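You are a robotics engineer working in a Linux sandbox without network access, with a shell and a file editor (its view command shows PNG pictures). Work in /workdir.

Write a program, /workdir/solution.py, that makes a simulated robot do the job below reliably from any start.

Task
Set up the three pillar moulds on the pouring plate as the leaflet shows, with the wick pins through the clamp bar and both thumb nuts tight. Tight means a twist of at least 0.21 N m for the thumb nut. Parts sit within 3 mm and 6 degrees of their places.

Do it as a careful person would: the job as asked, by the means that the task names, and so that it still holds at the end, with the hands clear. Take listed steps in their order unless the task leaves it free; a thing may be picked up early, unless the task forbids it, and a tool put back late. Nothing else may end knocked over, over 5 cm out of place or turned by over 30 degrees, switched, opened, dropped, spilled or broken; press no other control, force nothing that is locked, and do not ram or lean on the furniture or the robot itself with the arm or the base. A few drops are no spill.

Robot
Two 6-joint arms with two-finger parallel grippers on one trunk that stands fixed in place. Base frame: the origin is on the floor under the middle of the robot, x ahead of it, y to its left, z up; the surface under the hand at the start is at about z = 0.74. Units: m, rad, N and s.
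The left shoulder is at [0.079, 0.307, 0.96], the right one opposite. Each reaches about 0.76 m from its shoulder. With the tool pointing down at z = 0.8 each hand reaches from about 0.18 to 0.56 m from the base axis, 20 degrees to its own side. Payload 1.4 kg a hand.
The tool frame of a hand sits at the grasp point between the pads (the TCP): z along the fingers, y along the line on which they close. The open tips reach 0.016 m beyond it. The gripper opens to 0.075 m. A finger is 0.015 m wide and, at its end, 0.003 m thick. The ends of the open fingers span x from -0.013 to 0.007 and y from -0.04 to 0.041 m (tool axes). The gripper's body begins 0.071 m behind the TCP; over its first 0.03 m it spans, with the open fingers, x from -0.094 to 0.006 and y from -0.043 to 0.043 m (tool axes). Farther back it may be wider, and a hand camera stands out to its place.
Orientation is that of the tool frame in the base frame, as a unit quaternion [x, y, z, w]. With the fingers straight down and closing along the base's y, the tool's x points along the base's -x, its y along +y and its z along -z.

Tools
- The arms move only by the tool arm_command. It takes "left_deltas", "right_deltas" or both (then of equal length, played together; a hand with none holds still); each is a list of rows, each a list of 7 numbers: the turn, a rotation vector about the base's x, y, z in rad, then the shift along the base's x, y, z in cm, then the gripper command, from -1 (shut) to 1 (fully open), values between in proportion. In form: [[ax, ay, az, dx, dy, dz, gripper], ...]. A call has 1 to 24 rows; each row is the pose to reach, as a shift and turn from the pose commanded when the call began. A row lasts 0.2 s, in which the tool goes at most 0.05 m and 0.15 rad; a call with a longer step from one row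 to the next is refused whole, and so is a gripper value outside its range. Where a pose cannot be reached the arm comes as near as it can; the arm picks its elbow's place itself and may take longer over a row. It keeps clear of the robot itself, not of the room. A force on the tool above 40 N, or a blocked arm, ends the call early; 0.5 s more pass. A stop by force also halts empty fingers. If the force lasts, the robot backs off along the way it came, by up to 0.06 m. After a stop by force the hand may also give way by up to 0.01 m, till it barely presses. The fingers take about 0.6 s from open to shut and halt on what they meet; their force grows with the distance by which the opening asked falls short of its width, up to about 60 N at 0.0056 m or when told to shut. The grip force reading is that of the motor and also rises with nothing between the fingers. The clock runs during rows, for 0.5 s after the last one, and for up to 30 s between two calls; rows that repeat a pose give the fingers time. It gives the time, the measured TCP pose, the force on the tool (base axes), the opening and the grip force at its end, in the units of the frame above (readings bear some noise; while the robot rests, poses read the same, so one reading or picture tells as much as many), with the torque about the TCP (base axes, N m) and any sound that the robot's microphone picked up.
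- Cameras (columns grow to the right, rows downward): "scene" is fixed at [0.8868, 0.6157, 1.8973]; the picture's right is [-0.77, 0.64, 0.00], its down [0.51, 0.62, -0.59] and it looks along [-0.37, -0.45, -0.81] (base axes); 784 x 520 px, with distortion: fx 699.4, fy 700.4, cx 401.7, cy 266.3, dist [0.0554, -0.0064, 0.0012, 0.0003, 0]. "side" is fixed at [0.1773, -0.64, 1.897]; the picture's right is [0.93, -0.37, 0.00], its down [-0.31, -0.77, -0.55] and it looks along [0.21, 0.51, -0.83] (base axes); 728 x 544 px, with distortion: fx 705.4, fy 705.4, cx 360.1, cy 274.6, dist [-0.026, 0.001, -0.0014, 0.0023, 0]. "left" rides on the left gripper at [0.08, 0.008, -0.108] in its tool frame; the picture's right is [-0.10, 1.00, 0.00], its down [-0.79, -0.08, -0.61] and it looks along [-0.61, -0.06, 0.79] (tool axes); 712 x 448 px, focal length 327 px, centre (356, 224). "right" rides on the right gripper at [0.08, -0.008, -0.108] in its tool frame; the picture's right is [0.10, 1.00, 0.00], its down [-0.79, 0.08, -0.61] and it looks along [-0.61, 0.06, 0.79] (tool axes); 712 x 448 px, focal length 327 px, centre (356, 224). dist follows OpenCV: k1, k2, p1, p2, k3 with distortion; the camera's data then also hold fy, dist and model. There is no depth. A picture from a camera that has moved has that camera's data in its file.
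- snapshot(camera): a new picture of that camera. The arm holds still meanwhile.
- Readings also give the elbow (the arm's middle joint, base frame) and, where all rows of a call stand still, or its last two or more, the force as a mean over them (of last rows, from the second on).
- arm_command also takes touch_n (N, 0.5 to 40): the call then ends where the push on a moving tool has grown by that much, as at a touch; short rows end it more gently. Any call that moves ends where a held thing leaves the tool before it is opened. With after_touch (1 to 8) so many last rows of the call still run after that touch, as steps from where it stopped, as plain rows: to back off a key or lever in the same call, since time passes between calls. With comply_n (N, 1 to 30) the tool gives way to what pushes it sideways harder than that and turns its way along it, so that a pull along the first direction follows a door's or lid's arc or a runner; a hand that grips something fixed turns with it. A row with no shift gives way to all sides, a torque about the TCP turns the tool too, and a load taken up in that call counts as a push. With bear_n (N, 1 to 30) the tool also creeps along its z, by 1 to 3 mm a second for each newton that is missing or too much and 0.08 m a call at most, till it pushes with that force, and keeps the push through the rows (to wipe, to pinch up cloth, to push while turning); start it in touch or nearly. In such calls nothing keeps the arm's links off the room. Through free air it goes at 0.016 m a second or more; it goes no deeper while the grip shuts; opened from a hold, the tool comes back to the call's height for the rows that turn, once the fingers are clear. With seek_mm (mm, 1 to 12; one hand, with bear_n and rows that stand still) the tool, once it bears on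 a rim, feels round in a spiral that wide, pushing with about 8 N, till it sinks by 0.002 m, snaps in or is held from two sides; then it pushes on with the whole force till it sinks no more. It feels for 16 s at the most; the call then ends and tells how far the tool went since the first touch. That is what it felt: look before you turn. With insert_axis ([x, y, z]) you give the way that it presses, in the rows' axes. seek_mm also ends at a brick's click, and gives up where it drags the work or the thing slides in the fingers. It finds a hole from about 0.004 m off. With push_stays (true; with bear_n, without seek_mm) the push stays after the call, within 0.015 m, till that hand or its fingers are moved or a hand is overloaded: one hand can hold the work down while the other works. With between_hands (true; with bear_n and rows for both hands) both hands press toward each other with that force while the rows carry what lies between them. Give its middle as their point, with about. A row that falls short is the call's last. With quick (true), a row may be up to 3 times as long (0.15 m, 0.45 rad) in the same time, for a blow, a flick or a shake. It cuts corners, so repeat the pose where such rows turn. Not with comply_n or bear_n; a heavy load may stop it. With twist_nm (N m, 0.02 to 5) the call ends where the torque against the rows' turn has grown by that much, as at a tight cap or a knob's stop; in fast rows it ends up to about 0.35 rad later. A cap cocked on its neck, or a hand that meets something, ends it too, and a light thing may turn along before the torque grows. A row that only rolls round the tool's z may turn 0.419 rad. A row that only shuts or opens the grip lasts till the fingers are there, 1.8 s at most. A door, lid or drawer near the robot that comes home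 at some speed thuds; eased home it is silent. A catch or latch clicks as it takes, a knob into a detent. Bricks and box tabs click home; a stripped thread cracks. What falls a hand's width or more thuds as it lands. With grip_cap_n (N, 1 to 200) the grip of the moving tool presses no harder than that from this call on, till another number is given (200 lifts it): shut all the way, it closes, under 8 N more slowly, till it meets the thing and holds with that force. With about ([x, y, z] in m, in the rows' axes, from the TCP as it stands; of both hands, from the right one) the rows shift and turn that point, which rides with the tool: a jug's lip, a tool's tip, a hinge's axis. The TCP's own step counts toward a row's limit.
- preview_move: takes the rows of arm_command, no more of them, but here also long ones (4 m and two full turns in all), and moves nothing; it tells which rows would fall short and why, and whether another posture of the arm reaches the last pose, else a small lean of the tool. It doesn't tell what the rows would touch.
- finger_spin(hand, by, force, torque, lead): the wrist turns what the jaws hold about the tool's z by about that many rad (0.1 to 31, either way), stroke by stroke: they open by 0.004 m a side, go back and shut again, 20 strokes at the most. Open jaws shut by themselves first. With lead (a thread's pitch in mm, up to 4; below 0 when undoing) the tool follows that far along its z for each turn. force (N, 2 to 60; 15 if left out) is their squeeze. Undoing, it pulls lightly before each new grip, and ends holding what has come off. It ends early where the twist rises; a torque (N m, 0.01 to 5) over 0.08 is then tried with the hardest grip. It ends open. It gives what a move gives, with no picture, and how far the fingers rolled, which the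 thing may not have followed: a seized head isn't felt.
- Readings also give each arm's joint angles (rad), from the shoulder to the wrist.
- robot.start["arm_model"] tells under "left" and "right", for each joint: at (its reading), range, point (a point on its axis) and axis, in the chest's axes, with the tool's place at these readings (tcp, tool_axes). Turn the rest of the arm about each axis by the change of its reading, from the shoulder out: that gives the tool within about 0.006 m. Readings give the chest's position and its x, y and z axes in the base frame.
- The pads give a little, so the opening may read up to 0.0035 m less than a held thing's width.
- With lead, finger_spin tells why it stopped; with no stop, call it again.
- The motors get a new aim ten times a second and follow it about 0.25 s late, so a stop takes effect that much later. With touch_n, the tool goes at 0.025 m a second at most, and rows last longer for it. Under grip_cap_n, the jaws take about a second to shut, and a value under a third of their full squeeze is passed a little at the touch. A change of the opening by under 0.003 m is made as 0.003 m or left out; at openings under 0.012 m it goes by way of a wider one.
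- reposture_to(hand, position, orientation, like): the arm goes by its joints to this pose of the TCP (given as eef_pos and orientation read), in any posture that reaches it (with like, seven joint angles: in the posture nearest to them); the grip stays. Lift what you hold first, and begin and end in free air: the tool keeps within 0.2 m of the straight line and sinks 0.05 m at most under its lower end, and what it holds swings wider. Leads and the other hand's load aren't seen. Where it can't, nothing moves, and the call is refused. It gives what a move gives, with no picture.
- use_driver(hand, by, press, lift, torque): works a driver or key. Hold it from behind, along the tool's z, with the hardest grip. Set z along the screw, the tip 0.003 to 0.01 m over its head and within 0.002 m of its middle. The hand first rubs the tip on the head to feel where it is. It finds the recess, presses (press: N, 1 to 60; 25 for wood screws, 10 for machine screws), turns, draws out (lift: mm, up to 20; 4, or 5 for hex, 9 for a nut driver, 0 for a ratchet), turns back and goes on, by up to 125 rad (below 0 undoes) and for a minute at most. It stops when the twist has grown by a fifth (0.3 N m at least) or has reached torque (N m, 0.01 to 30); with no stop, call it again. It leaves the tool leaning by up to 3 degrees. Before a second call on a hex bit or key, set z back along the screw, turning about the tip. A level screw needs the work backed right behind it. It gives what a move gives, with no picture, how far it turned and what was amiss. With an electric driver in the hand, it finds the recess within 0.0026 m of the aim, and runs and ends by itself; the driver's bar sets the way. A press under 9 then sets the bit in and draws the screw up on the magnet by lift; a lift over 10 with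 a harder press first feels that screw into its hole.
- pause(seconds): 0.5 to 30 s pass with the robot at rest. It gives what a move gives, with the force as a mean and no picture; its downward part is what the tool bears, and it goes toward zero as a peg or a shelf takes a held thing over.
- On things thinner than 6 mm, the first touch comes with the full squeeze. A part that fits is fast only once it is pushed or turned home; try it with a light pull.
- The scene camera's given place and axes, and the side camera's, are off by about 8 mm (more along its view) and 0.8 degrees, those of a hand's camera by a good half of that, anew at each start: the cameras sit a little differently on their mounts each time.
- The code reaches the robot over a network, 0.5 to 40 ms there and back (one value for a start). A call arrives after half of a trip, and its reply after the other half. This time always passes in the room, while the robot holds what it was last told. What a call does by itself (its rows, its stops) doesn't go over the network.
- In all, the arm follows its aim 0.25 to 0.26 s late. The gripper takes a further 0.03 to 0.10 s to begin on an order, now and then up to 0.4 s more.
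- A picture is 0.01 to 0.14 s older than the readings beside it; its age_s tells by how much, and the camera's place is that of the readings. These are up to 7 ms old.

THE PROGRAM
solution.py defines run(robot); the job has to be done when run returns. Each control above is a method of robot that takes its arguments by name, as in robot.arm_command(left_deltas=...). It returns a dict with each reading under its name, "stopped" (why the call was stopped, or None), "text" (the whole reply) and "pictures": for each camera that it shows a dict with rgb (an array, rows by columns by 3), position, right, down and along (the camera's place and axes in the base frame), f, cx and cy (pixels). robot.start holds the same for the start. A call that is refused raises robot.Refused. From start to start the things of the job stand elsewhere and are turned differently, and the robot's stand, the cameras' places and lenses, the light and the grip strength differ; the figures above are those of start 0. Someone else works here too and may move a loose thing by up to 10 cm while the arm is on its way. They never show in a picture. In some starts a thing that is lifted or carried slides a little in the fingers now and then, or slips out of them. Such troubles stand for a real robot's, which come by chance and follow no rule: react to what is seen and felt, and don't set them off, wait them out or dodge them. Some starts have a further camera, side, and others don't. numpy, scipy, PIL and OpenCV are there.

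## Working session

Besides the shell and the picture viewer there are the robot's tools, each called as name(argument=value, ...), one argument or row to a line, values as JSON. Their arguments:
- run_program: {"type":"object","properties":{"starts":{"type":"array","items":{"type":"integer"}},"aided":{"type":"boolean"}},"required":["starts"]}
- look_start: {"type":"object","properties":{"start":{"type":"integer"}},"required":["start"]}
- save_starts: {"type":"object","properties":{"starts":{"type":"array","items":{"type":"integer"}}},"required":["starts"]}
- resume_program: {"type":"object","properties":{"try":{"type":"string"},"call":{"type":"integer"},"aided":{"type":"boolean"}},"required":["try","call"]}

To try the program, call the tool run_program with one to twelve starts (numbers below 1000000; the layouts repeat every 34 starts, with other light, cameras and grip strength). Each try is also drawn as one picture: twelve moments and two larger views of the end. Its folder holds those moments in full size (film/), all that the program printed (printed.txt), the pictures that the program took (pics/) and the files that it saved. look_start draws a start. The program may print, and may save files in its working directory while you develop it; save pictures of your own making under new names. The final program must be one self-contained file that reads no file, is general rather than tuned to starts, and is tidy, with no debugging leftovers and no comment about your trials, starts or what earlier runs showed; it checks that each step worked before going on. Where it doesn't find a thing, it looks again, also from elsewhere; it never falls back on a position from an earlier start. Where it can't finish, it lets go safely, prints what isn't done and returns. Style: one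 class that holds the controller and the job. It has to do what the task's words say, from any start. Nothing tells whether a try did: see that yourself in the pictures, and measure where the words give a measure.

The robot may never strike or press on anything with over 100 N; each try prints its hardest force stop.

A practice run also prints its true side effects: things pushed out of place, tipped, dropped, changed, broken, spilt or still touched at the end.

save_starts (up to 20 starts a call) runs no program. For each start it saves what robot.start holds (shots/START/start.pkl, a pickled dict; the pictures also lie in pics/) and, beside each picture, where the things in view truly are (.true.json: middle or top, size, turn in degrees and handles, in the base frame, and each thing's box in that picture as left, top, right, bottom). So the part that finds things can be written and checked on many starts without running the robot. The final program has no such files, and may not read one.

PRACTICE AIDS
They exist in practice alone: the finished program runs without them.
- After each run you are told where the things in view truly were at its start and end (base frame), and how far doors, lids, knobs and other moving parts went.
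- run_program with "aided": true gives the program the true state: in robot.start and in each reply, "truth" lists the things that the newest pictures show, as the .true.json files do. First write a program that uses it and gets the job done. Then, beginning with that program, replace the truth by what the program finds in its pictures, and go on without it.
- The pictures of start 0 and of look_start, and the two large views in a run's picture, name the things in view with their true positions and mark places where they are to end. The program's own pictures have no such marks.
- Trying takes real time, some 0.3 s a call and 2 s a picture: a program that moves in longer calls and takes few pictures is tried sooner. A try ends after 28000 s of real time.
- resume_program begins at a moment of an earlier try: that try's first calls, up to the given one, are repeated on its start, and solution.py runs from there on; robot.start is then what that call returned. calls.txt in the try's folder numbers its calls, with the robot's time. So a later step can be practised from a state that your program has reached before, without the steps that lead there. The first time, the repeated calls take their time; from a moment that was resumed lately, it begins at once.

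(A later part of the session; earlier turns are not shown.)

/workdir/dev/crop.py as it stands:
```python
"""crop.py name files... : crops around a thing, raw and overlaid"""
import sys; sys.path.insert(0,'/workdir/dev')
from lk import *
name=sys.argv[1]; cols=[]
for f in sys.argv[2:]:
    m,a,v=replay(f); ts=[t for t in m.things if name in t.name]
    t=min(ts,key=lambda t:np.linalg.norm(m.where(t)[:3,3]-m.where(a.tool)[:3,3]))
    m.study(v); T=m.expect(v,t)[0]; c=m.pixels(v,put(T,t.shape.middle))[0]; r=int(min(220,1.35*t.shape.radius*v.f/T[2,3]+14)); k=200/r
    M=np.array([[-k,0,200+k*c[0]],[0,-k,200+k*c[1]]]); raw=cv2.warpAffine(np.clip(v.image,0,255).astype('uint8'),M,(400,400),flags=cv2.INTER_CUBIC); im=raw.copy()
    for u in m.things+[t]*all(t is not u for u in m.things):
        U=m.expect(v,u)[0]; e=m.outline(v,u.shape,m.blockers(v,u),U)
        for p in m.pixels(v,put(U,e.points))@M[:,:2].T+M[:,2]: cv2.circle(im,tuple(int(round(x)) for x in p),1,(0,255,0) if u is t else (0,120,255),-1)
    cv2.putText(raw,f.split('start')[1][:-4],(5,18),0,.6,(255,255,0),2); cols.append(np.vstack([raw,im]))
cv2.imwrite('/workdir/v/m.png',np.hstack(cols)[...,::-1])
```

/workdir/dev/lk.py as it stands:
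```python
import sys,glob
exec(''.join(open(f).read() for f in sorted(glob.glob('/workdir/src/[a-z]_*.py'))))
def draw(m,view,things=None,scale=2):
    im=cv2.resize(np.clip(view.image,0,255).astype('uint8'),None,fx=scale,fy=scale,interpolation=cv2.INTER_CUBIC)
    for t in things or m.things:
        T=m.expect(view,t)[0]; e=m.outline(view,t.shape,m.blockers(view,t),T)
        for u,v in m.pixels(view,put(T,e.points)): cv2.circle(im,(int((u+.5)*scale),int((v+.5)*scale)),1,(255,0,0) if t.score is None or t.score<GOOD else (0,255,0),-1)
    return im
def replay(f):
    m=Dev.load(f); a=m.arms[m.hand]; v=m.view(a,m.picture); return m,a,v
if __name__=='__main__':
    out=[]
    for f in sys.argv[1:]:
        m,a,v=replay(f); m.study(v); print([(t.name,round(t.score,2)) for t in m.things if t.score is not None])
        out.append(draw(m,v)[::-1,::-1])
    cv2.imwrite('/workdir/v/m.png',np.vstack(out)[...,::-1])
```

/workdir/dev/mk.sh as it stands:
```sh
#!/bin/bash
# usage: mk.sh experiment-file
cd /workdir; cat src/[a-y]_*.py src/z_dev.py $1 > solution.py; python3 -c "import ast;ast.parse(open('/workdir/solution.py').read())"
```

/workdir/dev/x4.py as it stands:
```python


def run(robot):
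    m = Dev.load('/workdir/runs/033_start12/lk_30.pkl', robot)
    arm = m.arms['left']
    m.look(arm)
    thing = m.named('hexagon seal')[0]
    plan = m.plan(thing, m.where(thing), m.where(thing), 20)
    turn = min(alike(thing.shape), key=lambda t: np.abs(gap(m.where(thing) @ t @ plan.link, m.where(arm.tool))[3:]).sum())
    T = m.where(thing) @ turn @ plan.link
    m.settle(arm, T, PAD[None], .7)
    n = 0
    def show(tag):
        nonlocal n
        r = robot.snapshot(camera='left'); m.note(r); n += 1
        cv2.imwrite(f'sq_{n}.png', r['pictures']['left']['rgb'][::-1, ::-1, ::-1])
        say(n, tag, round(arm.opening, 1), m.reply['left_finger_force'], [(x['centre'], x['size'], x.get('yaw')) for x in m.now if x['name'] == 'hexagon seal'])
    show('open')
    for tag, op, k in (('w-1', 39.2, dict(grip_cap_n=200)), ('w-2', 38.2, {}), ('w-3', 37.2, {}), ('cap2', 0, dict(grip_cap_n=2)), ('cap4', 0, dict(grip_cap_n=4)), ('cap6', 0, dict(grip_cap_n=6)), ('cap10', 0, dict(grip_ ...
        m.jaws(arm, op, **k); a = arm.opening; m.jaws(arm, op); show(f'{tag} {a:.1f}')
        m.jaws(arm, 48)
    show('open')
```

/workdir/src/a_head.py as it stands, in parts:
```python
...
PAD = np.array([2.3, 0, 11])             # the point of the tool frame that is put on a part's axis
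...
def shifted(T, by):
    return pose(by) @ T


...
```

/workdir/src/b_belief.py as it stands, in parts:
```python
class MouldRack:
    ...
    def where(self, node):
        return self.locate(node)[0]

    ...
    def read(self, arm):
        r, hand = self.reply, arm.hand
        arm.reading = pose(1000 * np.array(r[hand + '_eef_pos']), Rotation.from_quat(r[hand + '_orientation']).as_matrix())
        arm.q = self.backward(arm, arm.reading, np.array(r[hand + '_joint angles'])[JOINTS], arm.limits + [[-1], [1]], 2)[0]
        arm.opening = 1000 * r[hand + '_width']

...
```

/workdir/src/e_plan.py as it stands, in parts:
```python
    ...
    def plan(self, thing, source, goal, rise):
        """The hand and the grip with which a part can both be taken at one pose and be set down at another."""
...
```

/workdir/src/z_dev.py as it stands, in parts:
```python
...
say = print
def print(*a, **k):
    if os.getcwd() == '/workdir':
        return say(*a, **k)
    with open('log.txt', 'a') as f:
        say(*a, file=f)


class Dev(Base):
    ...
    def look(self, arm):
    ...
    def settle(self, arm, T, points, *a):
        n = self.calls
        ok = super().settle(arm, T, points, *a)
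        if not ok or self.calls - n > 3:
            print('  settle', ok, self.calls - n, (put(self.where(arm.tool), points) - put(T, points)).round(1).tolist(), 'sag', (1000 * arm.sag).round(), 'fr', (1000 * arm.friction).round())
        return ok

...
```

View /workdir/v/m.png

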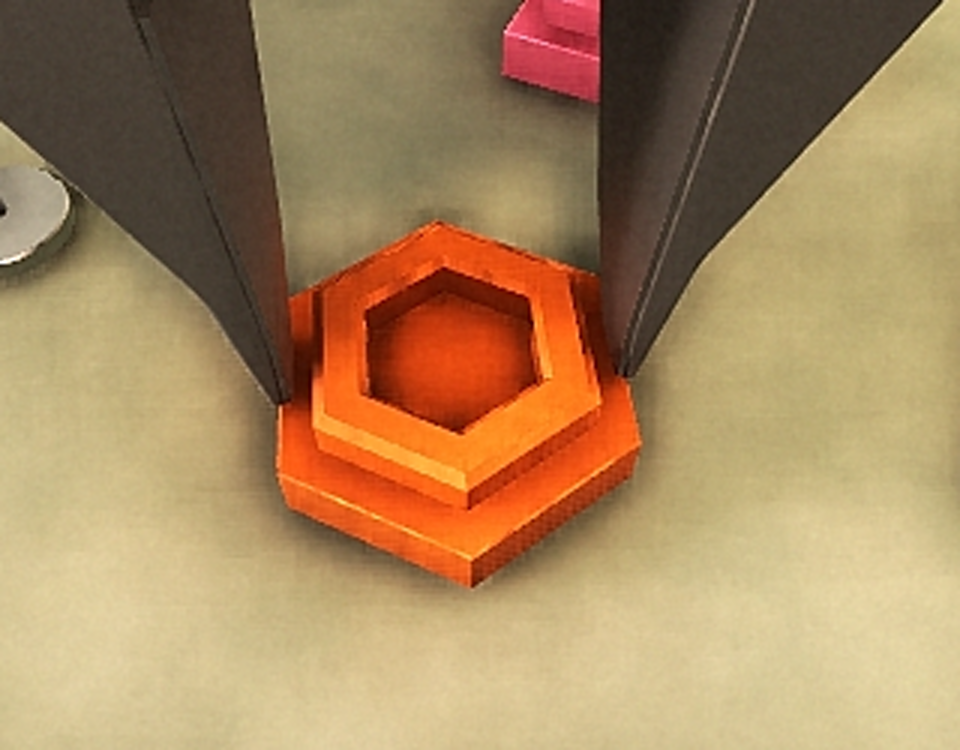

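```bash
cd /workdir; python3 - <<'EOF'
s=open('dev/x4.py').read()
i=s.index("    for tag, op, k in")
s=s[:i]+'''    def safe(f, *a, **k):
        try:
            f(*a, **k)
        except RuntimeError:
            say('   stop:', m.reply['stopped'][:60])
    for tag, op, k in (('w-2', 38.2, dict(grip_cap_n=200)), ('w-3', 37.2, {}), ('cap2', 0, dict(grip_cap_n=2)), ('cap4', 0, dict(grip_cap_n=4)), ('cap6', 0, dict(grip_cap_n=6)), ('cap10', 0, dict(grip_cap_n=10))):
        safe(m.jaws, arm, op, **k); a = arm.opening; safe(m.jaws, arm, op); b = arm.opening
        safe(m.glide, arm, shifted(T, [0, 0, 15]), pace=5)
        show(f'{tag} {a:.1f} {b:.1f}')
        safe(m.glide, arm, T, pace=5, free=False)
        safe(m.jaws, arm, 48)
        safe(m.glide, arm, shifted(T, [0, 0, 10])); m.look(arm); T = m.where(thing) @ turn @ plan.link; m.settle(arm, T, PAD[None], .7)
    show('open')
'''
open('dev/x4.py','w').write(s)
EOF
dev/mk.sh dev/x4.py
```

```text
(no output)
```

resume_program(
  try="033_start12",
  call=30,
  aided=true,
)

```text
start 12: the program ran to its end; ended at 140 s after 65 calls; force stops 0; side effects: none; picture: runs/035_start12/film.png
truly, at the start (base frame, m): pouring plate middle [0.41, 0.125, 0.822], turned -91.0 degrees; hexagon seal middle [0.355, 0.356, 0.761], turned -91.0 degrees; wick pin middle [0.456, 0.444, 0.805], turned -91.0 degrees; hexagon mould tube middle [0.246, -0.102, 0.793], turned -91.0 degrees; round seal middle [0.255, 0.357, 0.761], turned -91.0 degrees; wick pin middle [0.356, 0.446, 0.805], turned -91.0 degrees; round mould tube middle [0.446, -0.106, 0.793], turned -91.0 degrees; square seal middle [0.455, 0.354, 0.761], turned -91.0 degrees; wick pin middle [0.256, 0.447, 0.805], turned -91.0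 degrees; square mould tube middle [0.346, -0.104, 0.793], turned -91.0 degrees; clamp bar middle [0.307, 0.099, 0.757], turned 91.0 degrees; nylon collar middle [0.245, -0.192, 0.755], turned -91.0 degrees; nylon collar middle [0.31, -0.194, 0.755], turned -91.0 degrees; thumb nut middle [0.38, -0.195, 0.758], turned -91.0 degrees; thumb nut middle [0.45, -0.196, 0.758], turned -91.0 degrees; lavender pane middle [0.503, 0.62, 0.807], turned -90.0 degrees
truly, at the end (base frame, m): pouring plate middle [0.41, 0.125, 0.822], turned -91.0 degrees; hexagon seal middle [0.35, 0.356, 0.761], turned -91.0 degrees; wick pin middle [0.456, 0.444, 0.805], turned -91.0 degrees; hexagon mould tube middle [0.246, -0.102, 0.793], turned -91.0 degrees; round seal middle [0.255, 0.357, 0.761], turned -91.0 degrees; wick pin middle [0.356, 0.446, 0.805], turned -91.0 degrees; round mould tube middle [0.446, -0.106, 0.793], turned -91.0 degrees; square seal middle [0.455, 0.354, 0.761], turned -91.0 degrees; wick pin middle [0.256, 0.447, 0.805], turned -91.0 degrees; square mould tube middle [0.346, -0.104, 0.793], turned -91.0 degrees; clamp bar middle [0.307, 0.099, 0.757], turned 91.0 degrees; nylon collar middle [0.245, -0.192, 0.755], turned -91.0 degrees; nylon collar middle [0.31, -0.194, 0.755], turned -91.0 degrees; thumb nut middle [0.38, -0.195, 0.758], turned -91.0 degrees; thumb nut middle [0.45, -0.196, 0.758], turned -91.0 degrees; pillar mould work board middle [0.35, 0.126, 0.745], turned -91.0 degrees
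1 open 48.0 0.1 [([0.355, 0.356, 0.761], [0.06, 0.052, 0.02], -91.0)]
2 w-2 38.4 38.4 38.4 1.7 [([0.356, 0.356, 0.775], [0.06, 0.052, 0.02], -91.0)]
   stop: stopped in row 2 (left hand): the held thing left the tool; 
3 w-3 33.4 37.3 37.6 1.8 [([0.354, 0.356, 0.776], [0.06, 0.052, 0.02], -91.0)]
4 cap2 35.8 32.8 33.6 6.0 [([0.354, 0.356, 0.776], [0.06, 0.052, 0.02], -91.0)]
5 cap4 33.8 34.4 34.4 5.0 [([0.353, 0.355, 0.774], [0.06, 0.052, 0.02], -91.0)]
6 cap6 33.4 32.8 32.8 8.0 [([0.352, 0.355, 0.774], [0.06, 0.052, 0.02], -91.0)]
7 cap10 33.8 33.2 33.2 6.9 [([0.352, 0.356, 0.775], [0.06, 0.052, 0.02], -91.0)]
8 open 48.2 0.0 [([0.35, 0.356, 0.761], [0.06, 0.052, 0.02], -91.0)]
```

```bash
cd /workdir; sed -n '/^STEP 14 /,/^STEP 16/p' runs/033_start27/log.txt | cut -c1-200; grep -o "('thumb nut[^)]*)" runs/033_start27/truth.txt | tr '\n' ' '; grep -h "  jaws" runs/033_start*/log.txt | awk '{print $2}' | sort -n | uniq -c | awk '$2<23||$2>42.5' | tr -s ' ' | tr '\n' ';'
```

```text
STEP 14 thumb nut on the left stud
 grasp thumb nut 2.3 left 50
  look 342 left t=555.0 [ 0.7  0.2 -0.3] [-0.1 -0.1  0.2] tnu0.96 tnu1.00 0.1 
  look 344 left t=556.7 [-1.3 -1.1 -0.3] [-0.   0.  -0.2] tnu0.97 tnu0.95 0.1 
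  jaws 28.9 36.4
  look 350 left t=567.2 [-0.5  0.7  0.1] [0.  0.1 0.1] stu1.05 htu1.07 rtu1.05 tnu1.01 cco0.81 cco0.96 cba1.03 0.3  slid [-0.1  0.  -0. ] [ 0.   2.3 -0. ]
  look 352 left t=568.9 [0.5 0.9 0.6] [ 0. -0.  0.] ppl0.92 stu1.06 htu1.02 rtu1.03 tnu1.01 cco0.96 cco0.90 cba1.04 0.3  slid [-0.1  0.   0.1] [ 0.   0.1 -0. ]
    off [-0.6  0.8  0.2] [ 0.2 -0.2 -0.1] [[-1.2, -0.2, 6.1]]
  look 357 left t=573.9 [ 0.7 -0.6  1.7] [-0.2 -0.1  0.1] ppl0.91 stu1.07 htu1.06 rtu1.07 tnu1.01 cco1.02 cco0.98 cba1.02 0.3  slid [-0.   0.   0.1] [ 0.   0.3 -0. ]
    off [0.7 0.1 2.4] [ 0.  -0.1 -0. ] [[-1.2, -0.2, 6.1]]
    off [0.7 0.1 2.4] [ 0.  -0.1 -0. ] [[-1.2, -0.2, 6.1]]
  look 361 left t=578.2 [-1.   0.1 -1.9] [ 0.1  0.1 -0.1] ppl0.96 stu1.07 htu1.04 rtu1.07 tnu1.00 cco0.93 cba1.00 0.3 
   cmp thumb nut [456.3 195.4 895.5] [-12.7  10.4  -0.5] -15.4 -51.0 tilt 0 rel [-130.     2.2  145. ]
    off [0.3 0.1 2.6] [ 0.   0.1 -0. ] []
CHECKPOINT stage 15 call 361 t=578.2 cpu=73 clock=23:48:15
STEP 15 thumb nut on the right stud
 grasp thumb nut 1.2 right 20
  look 364 right t=588.8 [-0.8 -0.4  0.2] [ 0.2 -0.1  0. ] ppl0.95 tnu0.98 0.1 
  look 366 right t=590.5 [0.7 1.8 0.1] [-0.  0.  0.] tnu1.05 0.2 
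  jaws 29.1 36.2
  FORGET thumb nut [ 491. -163.  860.] 1.0549755206297078
   ! 371 598.0 stopped in row 7 (right hand): the held thing left the tool; the commanded pose is now the measured one {} [ 489. -164.  879.] 0.0
 TROUBLE 371 598.0 RuntimeError('the thumb nut slipped out of the fingers')
  look 373 right t=600.1 [-0.3 -0.5  0.2] [-0.   0.1  0.1] ppl1.00 stu1.08 rtu1.00 cco1.03 cba1.08 0.2 
  finds [('thumb nut', 0.63, [496.0, -205.0]), ('thumb nut', 0.63, [496.0, -205.0])] 75
 grasp thumb nut 1.2 right 20
  look 375 right t=603.2 [-0.5 -0.4 -0.5] [0.1 0.  0.1] ppl0.90 cco0.91 cba1.15 tnu0.98 0.2 
  look 377 right t=605.0 [ 0.4 -0.1  0.2] [ 0.1  0.  -0.1] ppl0.89 tnu1.03 0.1 
  settle True 5 [[0.2, -0.9, -1.0]] sag [ 0.  0. -2.  3.  1.  1.] fr [2. 5. 3. 2. 3. 2.]
  jaws 28.6 35.7
  FORGET thumb nut [ 496. -207.  770.] 1.030113270361988
   ! 384 613.1 stopped in row 4 (right hand): the held thing left the tool; the commanded pose is now the measured one {} [ 494. -207.  789.] 0.0
 TROUBLE 384 613.1 RuntimeError('the thumb nut slipped out of the fingers')
  look 386 right t=615.8 [-0.1  0.4  0.1] [-0.2 -0.  -0.1] ppl0.99 stu1.06 rtu0.87 cco1.01 cba1.06 0.2 
  finds [('thumb nut', 0.61, [492.0, -207.0]), ('thumb nut', 0.61, [492.0, -207.0])] 76
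 grasp thumb nut 1.2 right 20
  look 388 right t=618.6 [-0.2 -0.1 -0.1] [ 0.1 -0.   0.2] ppl0.91 cco0.94 cba1.10 tnu0.97 0.2 
  look 390 right t=620.3 [ 0.3  0.1 -0. ] [-0.  0. -0.] ppl0.87 tnu1.04 0.1 
  jaws 28.9 35.9
  look 396 right t=628.8 [ 0.4 -0.5 -0.4] [-0.1 -0.  -0.2] ppl0.97 sse1.12 stu1.02 htu0.99 rtu1.05 tnu0.99 cco1.02 cba1.08 tnu1.01 0.4  slid [ 0.1 -0.  -0. ] [ 0.  -0.6 -0. ]
  look 398 right t=630.6 [0.2 0.  0.4] [-0.1  0.1  0. ] ppl0.93 sse1.09 stu1.08 htu1.00 rtu1.07 tnu0.95 cco0.96 cco0.88 cba1.04 tnu0.95 0.4  slid [ 0.1  0.  -0. ] [-0.   0.1  0. ]
    off [ 0.8 -0.8  0.6] [-0.2 -0.1 -0. ] [[0.6, -0.5, 7.1]]
  look 403 right t=635.6 [0.  0.5 0.8] [ 0.1 -0.1  0. ] ppl0.92 sse1.09 stu1.09 htu1.04 rtu1.03 tnu0.95 cco0.94 cco0.93 cba1.06 tnu0.96 0.4  slid [0. 0. 0.] [-0.  -0.1  0. ]
    off [1.1 0.3 1.6] [ 0.  -0.2  0. ] [[0.6, -0.5, 7.1]]
    off [1.1 0.3 1.6] [ 0.  -0.2  0. ] [[0.6, -0.5, 7.1]]
  look 407 right t=639.8 [-0.6 -0.2 -1. ] [-0.1  0.1 -0. ] ppl0.97 stu1.03 htu0.96 rtu1.02 cco0.90 cba1.06 tnu1.00 0.3 
   cmp thumb nut [454.9 -65.4 895.5] [-8.1  9.6 -0.5] 29.6 -54.0 tilt 0 rel [130.  -2. 145.]
    off [ 0.4 -0.   2.3] [-0.1 -0.   0. ] []
CHECKPOINT stage 16 call 407 t=639.8 cpu=78 clock=23:49:08
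STEP 16 left nut run down
('thumb nut', [0.435, -0.264, 0.758], 0) ('thumb nut', [0.505, -0.266, 0.758], 0) ('thumb nut', [0.469, 0.185, 0.896], 0) ('thumb nut', [0.505, -0.266, 0.758], 0) ('thumb nut', [0.469, 0.185, 0.896], 0) ('thumb nut', [0.503, -0.216, 0.758], 0)  1 0.4; 1 0.9; 3 1.7; 4 1.8; 2 1.9; 9 2.0; 9 2.1; 4 2.2; 2 2.3; 1 20.2; 3 20.3; 1 20.4; 2 20.6; 2 20.7; 1 20.8; 2 20.9; 1 21.0; 3 21.1; 2 21.3; 4 21.4; 2 21.5; 2 21.6; 2 45.4; 6 45.5; 3 45.6; 2 49.0; 2 49.1; 2 49.2; 2 49.3; 1 49.4; 1 64.6; 1 64.7; 2 64.8;
```

```bash
cd /workdir; grep -H "slid" runs/033_start*/log.txt | python3 -c "
import sys,re
for l in sys.stdin:
    v=re.findall(r'\[([^\[\]]*)\]',l.split('slid')[1]); p=[float(x) for x in v[0].split()]; r=[float(x) for x in v[1].split()]
    if max(map(abs,p))>2 or max(map(abs,r))>2.5: print(l.split('start')[1].split('/')[0], l.split()[2], re.sub(r' +',' ',l[l.index(']',l.index(']')+1)+1:]).strip()[-130:])
"
```

```text
0 178 ppl0.94 cba1.10 hse0.91 wpi0.88 sse0.86 htu1.07 wpi1.00 0.3 slid [-1.6 0.2 6.2] [-0.4 -3.7 -0.4]
0 200 htu0.84 0.1 slid [ 0.5 -0. 2.8] [0.1 0.6 0.3]
0 202 ppl0.98 cba1.12 hse0.94 wpi0.91 sse0.89 htu1.09 wpi1.03 0.3 slid [-0.9 0.1 7.8] [-0.1 -4.9 -0.4]
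27 186 ppl0.82 cba1.07 hse0.97 wpi1.00 htu1.02 0.3 slid [ 2.4 -0. -0.8] [0. 0.3 0. ]
28 74 ppl0.83 hse1.00 rse1.01 rtu0.91 stu1.09 0.4 slid [-3.1 0.1 -0.3] [-0.3 -0.4 0.3]
28 99 ppl0.82 hse1.05 rse1.10 sse0.99 rtu1.01 tnu0.85 0.3 slid [-0.9 0.1 -0. ] [-0.1 -3.7 -0. ]
28 106 ppl0.89 hse1.06 rse1.10 sse1.02 rtu0.70 tnu0.41 0.3 slid [-1.1 0.1 0.1] [-0.3 -3.2 0.4]
28 291 ppl0.84 cba1.11 rtu1.06 0.2 slid [-0.6 0.1 -0.1] [-0.3 -5.7 0.1]
28 297 ppl0.87 cba0.96 rtu1.07 0.2 slid [-0.7 -0.1 0.6] [-0.1 -4.4 0.1]
28 302 ppl0.43 cba0.96 rtu0.20 0.2 slid [ 0.1 1. -3.7] [-0.5 -0.4 0.4]
33 112 ppl0.85 hse1.01 cba0.92 rse1.05 stu1.06 sse0.93 wpi1.07 0.3 slid [-2.9 -0. -0.7] [-0. -2.5 0. ]
33 314 ppl0.93 cba0.94 rtu1.01 0.2 slid [-0.3 -0. 0.6] [-0.2 -2.8 0.1]
5 84 ppl0.85 cba1.05 hse0.70 rse1.07 0.3 slid [ 2.3 -0.1 -0.8] [0.2 0.7 0.1]
5 210 ppl1.02 stu1.12 wpi1.13 rtu1.09 0.2 slid [ 0.9 0.6 -3. ] [-0.2 0.5 0.4]
5 221 ppl0.81 htu1.05 stu1.07 sse0.98 wpi1.01 rtu0.98 0.3 slid [ 0.9 -0.2 -2.5] [ 0. 0.3 -0. ]
5 234 ppl1.05 htu1.09 stu0.96 rtu1.03 0.2 slid [0.7 0.1 4.4] [-0.1 -1.9 0.1]
6 88 ppl0.87 rse1.02 hse1.07 rtu0.89 0.3 slid [-5.6 -0.1 0.8] [ 0.2 -1.1 0.4]
6 194 ppl0.89 rse1.04 hse1.06 wpi0.87 sse1.03 wpi1.02 rtu1.03 0.3 slid [-1.5 -0.1 0.2] [-0. -2.7 -0. ]
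6 267 ppl1.02 rtu1.07 wpi1.09 0.2 slid [-3.4 -0.2 -0.4] [ 0.1 -0.3 -0.1]
9 85 ppl0.89 hse0.99 sse1.05 wpi1.07 rse0.99 0.3 slid [ 3. 0. -0.1] [-0.1 0.3 0. ]
```

```bash
cd /workdir; sed -n '/^STEP 11 /,/TROUBLE 307/p' runs/033_start28/log.txt | cut -c1-190 | tr -s ' '; echo; sed -n '/^STEP 11 /,/^STEP 12/p' runs/033_start33/log.txt | cut -c1-190 | tr -s ' '
```

```text
STEP 11 clamp bar on
 grasp clamp bar 2.7 left 20
 look 274 left t=421.7 [0.6 1.4 0.2] [-0.1 0. 0.2] ppl0.92 cba1.23 rtu0.94 stu1.04 0.3 
 look 276 left t=423.6 [ 0.1 -0.9 0.3] [ 0. -0. -0.1] ppl0.94 cba1.21 stu1.03 0.2 
 jaws 21.4 40.1
 look 282 left t=431.0 [-0.6 -0.2 -0.7] [-0. 0. 0.] ppl0.98 cba1.18 wpi0.61 rtu1.16 stu1.07 0.2 slid [0.8 0. 1.7] [-0. -0.1 0. ]
 look 284 left t=433.8 [ 0. -0.3 -0.5] [-0. 0.2 -0. ] ppl0.95 cba1.11 rtu1.05 0.2 slid [ 0. 0. -0.] [-0.1 0. 0. ]
 off [-0.5 -1.1 24. ] [-0.1 -0.2 -0.1] [[-3.0, 2.2, -1.0]]
 off [ 0.2 0.5 13.4] [-0.5 -1. 0.3] [[-3.1, 2.2, 11.6]]
 look 291 left t=443.5 [ 0.2 0.4 -0.4] [ 0. -0.1 0. ] ppl0.84 cba1.11 rtu1.06 0.2 slid [-0.6 0.1 -0.1] [-0.3 -5.7 0.1]
 off [ 1. 0.9 24.1] [-0.2 -0.1 0.1] [[1.1, -0.4, 1.5]]
 off [ 0.1 1. 13.4] [-0.5 -1.2 0.2] [[-1.1, -0.6, 11.9]]
 look 297 left t=452.8 [-0.1 0.1 -0.1] [ 0. 0. -0.] ppl0.87 cba0.96 rtu1.07 0.2 slid [-0.7 -0.1 0.6] [-0.1 -4.4 0.1]
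 settle False 0 [[0.6, 0.1, -10.2], [1.1, 1.0, 11.8]] sag [ 0. -8. 6. -4. 1. -1.] fr [2. 7. 4. 4. 4. 3.]
 off [ 2.4 1. 21.8] [-0.2 -0.5 0.2] [[-10.1, 7.1, -1.4]]
 off [-0. 0.5 13.3] [-0.5 -1.1 0.1] [[0.3, 0.5, 13.6]]
 TROUBLE 300 458.6 RuntimeError('the clamp bar does not go home')
 look 302 left t=461.5 [-0.1 -0.1 1. ] [-0. -0.1 -0.1] ppl0.43 cba0.96 rtu0.20 0.2 slid [ 0.1 1. -3.7] [-0.5 -0.4 0.4]
 ! 304 468.9 stopped in row 12 (left hand): the arm was blocked; the commanded pose is now the measured one {} [502. 79. 888.] 23.5
 TROUBLE 304 468.9 RuntimeError('the left arm was stopped')
 ! 306 476.3 stopped in row 20 (left hand): the force on the tool passed its limit at 43 N (the readings are from after the stop); the commanded pose is now the measured one {} [388. 82. 
 TROUBLE 306 476.3 RuntimeError('the left arm was stopped')
 ! 307 477.9 stopped in row 5 (left hand): the force on the tool passed its limit at 64 N (the readings are from after the stop); the commanded pose is now the measured one {} [367. 80. 8
 TROUBLE 307 477.9 RuntimeError('the left arm was stopped')

STEP 11 clamp bar on
 grasp clamp bar 1.7 left 0
 look 251 left t=396.2 [0.6 0.4 0.8] [-0.1 -0.1 0.1] ppl0.91 cba1.10 rtu1.05 stu0.90 0.3 
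 look 253 left t=398.1 [ 0.6 -0.5 0.2] [0.1 0. 0. ] ppl0.75 cba1.13 stu1.04 0.2 
 jaws 21.6 40.5
 look 259 left t=405.6 [-1.3 0.6 0.4] [-0. -0.2 -0.4] ppl0.90 cba1.13 wpi0.66 rse0.73 rtu1.07 stu1.07 0.2 slid [0.8 0.1 0.5] [-0. 0.1 -0.1]
 look 261 left t=408.6 [-0.4 -0.3 -0.9] [0. 0.2 0.2] ppl0.90 cba1.08 rtu1.00 0.2 slid [ 0.2 0. -0.3] [-0. 0.1 0. ]
 settle True 5 [[0.1, -0.3, -0.2], [-0.4, -0.3, 0.3]] sag [-2. -3. -3. 1. 1. -1.] fr [2. 7. 2. 4. 2. 2.]
 off [ 0.2 1. 32.6] [-0. -0. -0.] [[0.9, -1.7, 6.9]]
 look 269 left t=415.4 [ 0. 0.1 -0.3] [0. 0. 0.] ppl0.91 cba1.07 rtu1.04 0.2 slid [ 0.1 0. -0.1] [-0. 0.2 0. ]
 settle True 6 [[0.6, 0.1, -0.3], [-0.2, 0.1, -0.6]] sag [ 0. -4. 0. 1. 0. 1.] fr [1. 7. 2. 3. 2. 2.]
 off [-0.1 0.9 32.6] [ 0.1 -0.3 -0.1] [[1.1, -1.3, 7.7]]
 look 278 left t=422.9 [ 0.4 -0.2 0.3] [-0. -0.1 0. ] ppl0.92 cba1.08 rtu1.02 0.2 slid [ 0.1 0. -0.1] [-0. 0.1 0. ]
 off [-0.2 0.5 32.7] [ 0.3 -0.3 0.1] [[0.9, -1.4, 7.4]]
 TROUBLE 280 425.6 RuntimeError('the clamp bar does not go home')
 look 283 left t=428.6 [ 0.4 0.5 -0.3] [-0.1 0. 0.1] ppl0.96 cba1.12 wpi0.64 rse0.70 rtu1.08 stu1.03 0.2 slid [-0. -0. 0.1] [-0. 0. -0.]
 look 285 left t=431.6 [ 0.3 -0.4 0.5] [ 0. 0. -0.] ppl0.89 cba1.08 rtu1.01 0.2 slid [ 0. 0. -0.] [-0. 0.1 -0. ]
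 settle True 5 [[0.3, 0.3, 1.7], [0.2, 0.3, 1.6]] sag [ 1. -1. -4. 2. 3. 2.] fr [1. 7. 3. 4. 2. 2.]
 off [-0.4 0.3 32.9] [-0.1 -0.1 -0. ] [[0.8, -1.6, 6.5]]
 look 293 left t=438.6 [ 0. 0.1 -0.1] [-0. -0. -0.] ppl0.90 cba1.06 rtu1.01 0.2 slid [ 0. 0. -0.] [-0. 0. 0.]
 off [ 0.3 0.1 32.4] [ 0. -0.2 0.1] [[1.2, -2.0, 8.4]]
 look 299 left t=443.7 [-0. -0.1 -0.3] [-0. 0. 0.] ppl0.88 cba1.08 rtu1.01 0.2 slid [ 0. 0. -0.] [-0. 0. 0.]
 off [-0.9 0.5 32.2] [-0.1 -0.1 -0. ] [[-1.5, -0.7, 4.9]]
 TROUBLE 303 448.1 RuntimeError('the clamp bar does not go home')
 look 306 left t=450.7 [-0.1 0.8 0.2] [ 0. -0. -0.] ppl0.90 cba1.12 wpi0.60 rse0.72 rtu1.05 stu1.05 0.2 slid [-0. 0. 0.] [-0. 0. -0.]
 look 308 left t=453.8 [-0.2 -0.8 -0. ] [0. 0.1 0. ] ppl0.86 cba1.10 rtu0.94 0.2 slid [ 0. 0. -0.] [-0. 0. 0.]
 off [-0.6 0.1 25.6] [ 0. -0.1 -0. ] [[-0.1, 0.6, 1.6]]
 off [ 0.2 -0.2 12.9] [-0.1 -1. 0.2] [[-1.1, -1.8, 11.8]]
 look 314 left t=462.6 [ 0.5 0.2 -0.2] [-0. -0.1 0. ] ppl0.93 cba0.94 rtu1.01 0.2 slid [-0.3 -0. 0.6] [-0.2 -2.8 0.1]
 off [ 0.2 -0.6 24.7] [-0.2 0.2 -0.1] [[-0.3, -0.2, 1.7]]
 off [-0.5 -0.5 -2.6] [-0.2 0.2 -0.1] [[-0.2, -0.3, 6.8]]
 look 320 left t=470.1 [-0.5 -0. 0.9] [ 0.1 -0.2 0.1] ppl0.91 cba1.04 rtu0.94 0.2 slid [ 0.3 0.1 -0.6] [-0.1 -0. 0. ]
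 off [-0.2 -0.1 -1.1] [-0.1 -0.2 -0. ] [[-0.2, -0.3, 6.8]]
 off [-0.2 -0.1 -1.1] [-0.1 -0.2 -0. ] [[-0.2, -0.3, 6.8]]
 look 324 left t=474.2 [ 0. 0.8 -1.4] [-0.2 0. 0.1] ppl0.92 cba1.10 rtu1.03 stu0.95 0.2 
 cmp clamp bar [454.2 227.9 866.6] [-7.8 -2.1 0.6] -91.8 -91.0 tilt 0 rel [ -1. -1. 115.]
 off [ 0.1 -0.2 0.5] [ 0.4 -0.4 -0. ] []
CHECKPOINT stage 12 call 324 t=474.2 cpu=64 clock=23:47:32
STEP 12 collar on the left stud
```

```bash
cd /workdir; python3 dev/ins.py "pin" 033 | cut -c1-250;  python3 dev/ins.py "bar" 033 | cut -c1-250
```

```text
0 wic L10 j2.1 (0.5 z-0.3 t0.3 F3.6) (0.3 z-0.5 t0.1 F3.6) | T 0[-79. 0.5 78.] (0.5 z0.1 t0.1)
0 wic L20 j2.1 (0.5 z-1.3 t0.1 F4.1) (0.3 z-0.6 t0.1 F4.1) | T 0[0. 1. 78.] (0.4 z0.0 t0.2)
0 wic L30 j2.1 (0.5 z-1.6 t0.2 F3.5) (1.4 z-1.1 t0.3 F3.5) | T 0[78. 0.9 78.] (0.6 z0.3 t0.2)
3 wic L0 j2.1 (0.6 z-1.4 t0.2 F4.7) (0.3 z-1.0 t0.1 F4.7) | T 0[-78. -1.1 78.] (0.6 z-0.1 t0.1)
3 wic L0 j1.8 (1.1 z-1.3 t0.1 F5.2) (0.5 z-0.8 t0.1 F5.2) | T 0[1. -1. 78.] (0.8 z0.3 t0.2)
3 wic L0 j1.8 (1.0 z-1.5 t0.2 F5.5) (0.5 z-0.8 t0.1 F5.5) | T 0[79.1 -0.8 78.] (0.4 z-0.5 t0.1)
5 wic L10 j1.9 (1.1 z-0.9 t0.1 F5.6) (0.7 z0.4 t0.3 F5.6) | T 0[-78. -0.3 78.] (0.6 z-0.0 t0.0)
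5 wic L30 j2.2 (1.0 z-0.9 t0.1 F4.0) (0.2 z-0.7 t0.1 F4.0) | T 0[-1. -0. 78.] (0.4 z0.5 t0.3)
5 wic L20 j2.2 (0.9 z-1.1 t0.4 F4.9) (0.4 z0.1 t0.6 F4.9) | T 0[78. 0.6 78.] (0.5 z0.3 t0.2)
6 wic L20 j2.1 (1.0 z-2.5 t0.4 F3.7) (0.2 z-1.3 t0.1 F3.7) | T 0[-78. 1.8 78.] (0.5 z0.2 t0.3)
6 wic L10 j1.9 (0.8 z-2.6 t0.2 F7.0) (0.3 z-1.0 t0.4 F7.0) | T 0[1. 0. 78.] (14.8 z3.8 t2.8) !!s not sit in its place L20 j0.4 !!on the wick pin failed L20 j0.9 (2.6 z-0.5 t0.4 F7.8) (0.5 z2.0 t2.6 F7.8) (1.4 z-0.9 t0.4 F6.3) (1.4 z0.5 t0.9 F6.3) | T
6 wic L20 j2.3 (0.4 z-1.7 t0.1 F3.7) (0.5 z-0.5 t0.2 F3.7) | T 0[78. -1.3 78.] (0.2 z-0.1 t0.1)
9 wic L10 j2.0 (1.4 z-1.8 t0.1 F5.1) (0.2 z-1.1 t0.1 F5.1) | T 0[-79.1 -0.7 78.] (0.2 z-0.1 t0.3)
9 wic L0 j2.0 (1.2 z-2.5 t0.4 F5.7) (1.1 z-2.3 t0.3 F5.7) | T 0[-1. -1. 78.] (0.5 z0.0 t0.4)
9 wic L20 j2.0 (2.1 z-1.4 t0.5 F7.1) (1.3 z-0.0 t0.4 F7.1) | T 0[77. -0.4 78.] (0.5 z-0.5 t0.0)
14 wic L20 j2.0 (0.9 z-1.9 t0.1 F5.2) (0.3 z-1.1 t0.3 F5.2) | T 0[-77. -1.3 78.] (0.2 z-0.3 t0.2)
14 wic L30 j2.3 (1.5 z-1.8 t0.2 F4.5) (0.4 z-0.6 t0.3 F4.5) | T 0[0. -1. 78.] (0.4 z-0.2 t0.1)
14 wic L40 j2.0 (1.0 z-1.8 t0.4 F5.8) (0.3 z-1.0 t0.2 F5.8) | T 0[78. -0.1 78.] (0.4 z-0.1 t0.1)
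16 wic L20 j2.1 (0.4 z-1.6 t0.3 F4.4) (0.7 z-1.7 t0.2 F4.4) | T 0[-78. 0.3 78.] (0.4 z0.3 t0.2)
16 wic L40 j2.1 (1.1 z-1.1 t0.3 F7.2) (0.6 z-0.5 t0.3 F7.2) | T 0[0. 0. 78.] (0.4 z0.5 t0.1)
16 wic L10 j2.1 (0.1 z1.0 t0.1 F5.8) (0.1 z0.6 t0.2 F5.8) | T 0[77. -0.6 78.] (0.5 z0.3 t0.1)
23 wic L20 j2.2 (1.4 z-2.4 t0.2 F3.8) (0.9 z-1.9 t0.6 F3.8) | T 0[-77.1 0.4 78.] (0.2 z-0.2 t0.2)
23 wic L10 j2.0 (0.4 z-1.0 t0.1 F2.9) (0.3 z-0.8 t0.3 F2.9) | T 0[0. -1. 78.] (0.3 z-0.3 t0.2)
23 wic L40 j2.2 (0.9 z4.2 t0.3 F9.1) (2.1 z-0.1 t0.0 F1.6) (0.8 z1.1 t0.3 F1.6) | T 0[79. 0.2 78.] (0.3 z0.1 t0.3)
27 wic L10 j1.8 (0.9 z-2.3 t0.2 F4.5) (0.5 z-1.4 t0.4 F4.5) | T 0[-78. 0.6 78.] (0.2 z-0.1 t0.2)
27 wic L10 j1.8 (0.4 z-0.9 t0.2 F5.2) (0.2 z-0.4 t0.2 F5.2) | T 0[0. 0. 78.] (0.6 z0.2 t0.2)
27 wic L20 j2.1 (0.6 z-0.8 t0.3 F5.3) (0.4 z-0.6 t0.4 F5.3) | T 0[77. -1.5 78.] (0.1 z-0.4 t0.2)
28 wic L10 j2.0 (1.0 z-1.8 t0.1 F4.1) (0.2 z-0.4 t0.2 F4.1) | T 0[-79. 1.2 78.] (0.4 z-0.1 t0.2)
28 wic L10 j2.0 (0.9 z-1.0 t0.4 F7.0) (0.5 z0.3 t0.4 F7.0) | T 0[-1. 0. 78.] (0.4 z-0.1 t0.4)
28 wic L20 j2.0 (0.8 z6.0 t0.1 F7.5) (1.3 z2.2 t0.2 F7.1) (1.4 z3.2 t0.1 F7.1) (0.2 z0.5 t0.1 F5.1) (0.6 z1.9 t0.3 F5.1) | T 1[79. -0.2 80.] (0.7 z1.1 t0.2)
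33 wic L10 j1.7 (1.2 z-3.4 t0.2 F2.2) (1.6 z-2.6 t0.1 F2.2) | T 0[-78. 0.4 78.] (0.4 z-0.1 t0.2)
33 wic L0 j1.7 (0.4 z-1.5 t0.1 F3.6) (0.3 z-0.7 t0.1 F3.6) | T 0[1. -1. 78.] (0.6 z0.0 t0.3)
33 wic L0 j1.7 (0.7 z-1.4 t0.2 F4.7) (0.8 z-1.2 t0.1 F4.7) | T 0[77. -0.2 78.] (0.6 z-0.0 t0.0)
3 cla L0 j21.3 (0.2 z24.2 t0.1 F-1.1) (1.6 z-1.7 t0.3 F6.0) (0.4 z-1.3 t0.2 F6.0) | T 0[0. -1. 115.] (0.4 z0.0 t0.1)
5 cla L0 j21.5 (1.2 z21.2 t0.2 F-0.4) (1.3 z-0.8 t0.2 F5.9) (1.2 z-0.5 t0.1 F5.9) | T 0[-1. -0. 115.] (0.9 z0.9 t0.8)
6 cla L30 j21.5 (0.4 z22.4 t0.3 F-0.1) (1.0 z-0.7 t0.1 F7.0) (0.1 z0.0 t0.2 F7.0) | T 0[1. 0. 115.] (0.5 z0.5 t0.5)
9 cla L10 j21.4 (0.9 z24.6 t0.2 F-0.4) (0.9 z-0.6 t0.2 F5.5) (0.5 z-0.1 t0.0 F5.5) | T 0[1. -0. 115.] (0.2 z0.5 t0.3)
16 cla L0 j21.3 (0.4 z22.6 t0.2 F0.0) (0.4 z0.2 t0.2 F8.0) (0.2 z-0.5 t0.1 F8.0) | T 0[0. 0. 115.] (0.5 z0.3 t0.9)
23 cla L0 j21.4 (0.4 z26.1 t0.3 F1.0) (1.8 z12.4 t0.9 F12.1) (1.3 z24.3 t0.3 F0.2) (0.4 z-1.2 t0.1 F6.7) (0.4 z-0.7 t0.2 F6.7) | T 0[1. 0. 115.] (0.1 z0.1 t0.4)
27 cla L10 !!ar is not where it was L10 j21.6 (1.3 z25.1 t0.1 F0.6) (0.3 z0.0 t0.2 F6.4) (0.3 z0.1 t0.2 F6.4) | T 0[-0. 0. 115.] (0.3 z0.4 t0.3)
28 cla L20 j21.4 (1.2 z24.0 t0.2 F-1.0) (0.5 z13.4 t1.1 F11.6) (1.3 z24.1 t0.2 F1.5) (1.0 z13.4 t1.3 F11.9) (2.6 z21.8 t0.5 F-1.4) (0.5 z13.3 t1.2 F13.6) !!p bar does not go home !!e left arm was stopped !!e left arm was stopped !!e left arm was stop
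33 cla L0 j21.6 (1.0 z32.6 t0.0 F6.9) (0.9 z32.6 t0.3 F7.7) (0.5 z32.7 t0.4 F7.4) !!p bar does not go home (0.5 z32.9 t0.1 F6.5) (0.3 z32.4 t0.2 F8.4) (1.0 z32.2 t0.1 F4.9) !!p bar does not go home (0.6 z25.6 t0.1 F1.6) (0.3 z12.9 t1.0 F11.8) (0.6 z2
```

```bash
cd /workdir; python3 dev/held.py bar 033 230 420 | cut -c1-420; sed -n '/^STEP 6 /,/TROUBLE 160/p' runs/033_start6/log.txt | cut -c1-190 | tr -s ' ' | tail -6; python3 dev/crop.py "wick pin" runs/033_start6/lk_{156,160}.pkl runs/033_start28/lk_302.pkl
```

```text
3 cla 251:[0.1,-0.6,0.4] 253:[-0.,-1.1,-1.,] 261:[-0.2,-0.6,-1.6]
5 cla 267:[-1.,,0.4,0.7] 269:[-0.2,0.8,-0.,] 280:[-0.3,-0.2,-0.7]
6 cla 337:[1.1,0.2,1.4] 339:[1.7,-0.9,2.4] 344:[1.,-0.1,-0.2]
9 cla 279:[0.3,-0.6,0.3] 281:[0.1,0.1,0.2] 288:[0.6,0.4,-0.4]
16 cla 306:[0.9,0.9,0.6] 308:[1.8,1.3,1.1] 321:[0.1,0.2,-0.8]
23 cla 302:[-0.3,0.1,1.,] 304:[0.,0.3,1.1] 311:[-0.,-0.2,1.8] 319:[-0.9,0.2,-1.,]
27 cla 278:[-0.4,-0.8,1.,] 280:[0.6,-1.1,0.9] 292:[0.1,0.2,-0.2]
28 cla 282:[0.9,-0.7,0.7] 284:[1.7,-0.2,0.6] 291:[1.4,0.4,0.7] 297:[1.1,0.2,0.5] 302:[-0.1,5.8,-8.2] 309:[-11.,163.1,-67.2]
33 cla 259:[0.5,-0.8,0.1] 261:[0.6,-0.4,-0.5] 269:[0.4,-0.4,0.3] 278:[0.,-0.2,-0.3] 283:[-0.1,-0.1,-0.1] 285:[0.4,-0.3,-0.2] 293:[-0.1,-0.9,-0.,] 299:[0.5,-0.3,-0.4] 306:[-0.2,-1.,-0.,] 308:[0.7,-0.5,-0.2] 314:[-0.9,-0.3,-0.4] 320:[-0.7,-0.9,-1.4]
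 off [-0. -0.3 -1. ] [ 0.3 -0.2 0. ] [[1.7, -0.3, 7.0]]
 FORGET square tube [482. -84. 751.] 0.05091038616195683
 look 160 left t=246.1 [ 0.6 -0.4 -0.4] [-0.1 -0. 0.2] ppl0.24 rse0.31 hse0.34 wpi0.32 sse0.33 wpi0.76 stu0.05 rtu0.36 0.5 
 cmp wick pin [562.6 137.9 832.6] [12.6 -6.1 3.6] -15.9 -134.0 tilt 0 rel [ 1. 0. 78.]
 off [13.6 -5.8 3.8] [ 0.6 2.7 -0.1] []
 TROUBLE 160 246.1 RuntimeError('the wick pin does not sit in its place')
  FORGET square tube [482. -84. 751.] 0.05091038616195683
```

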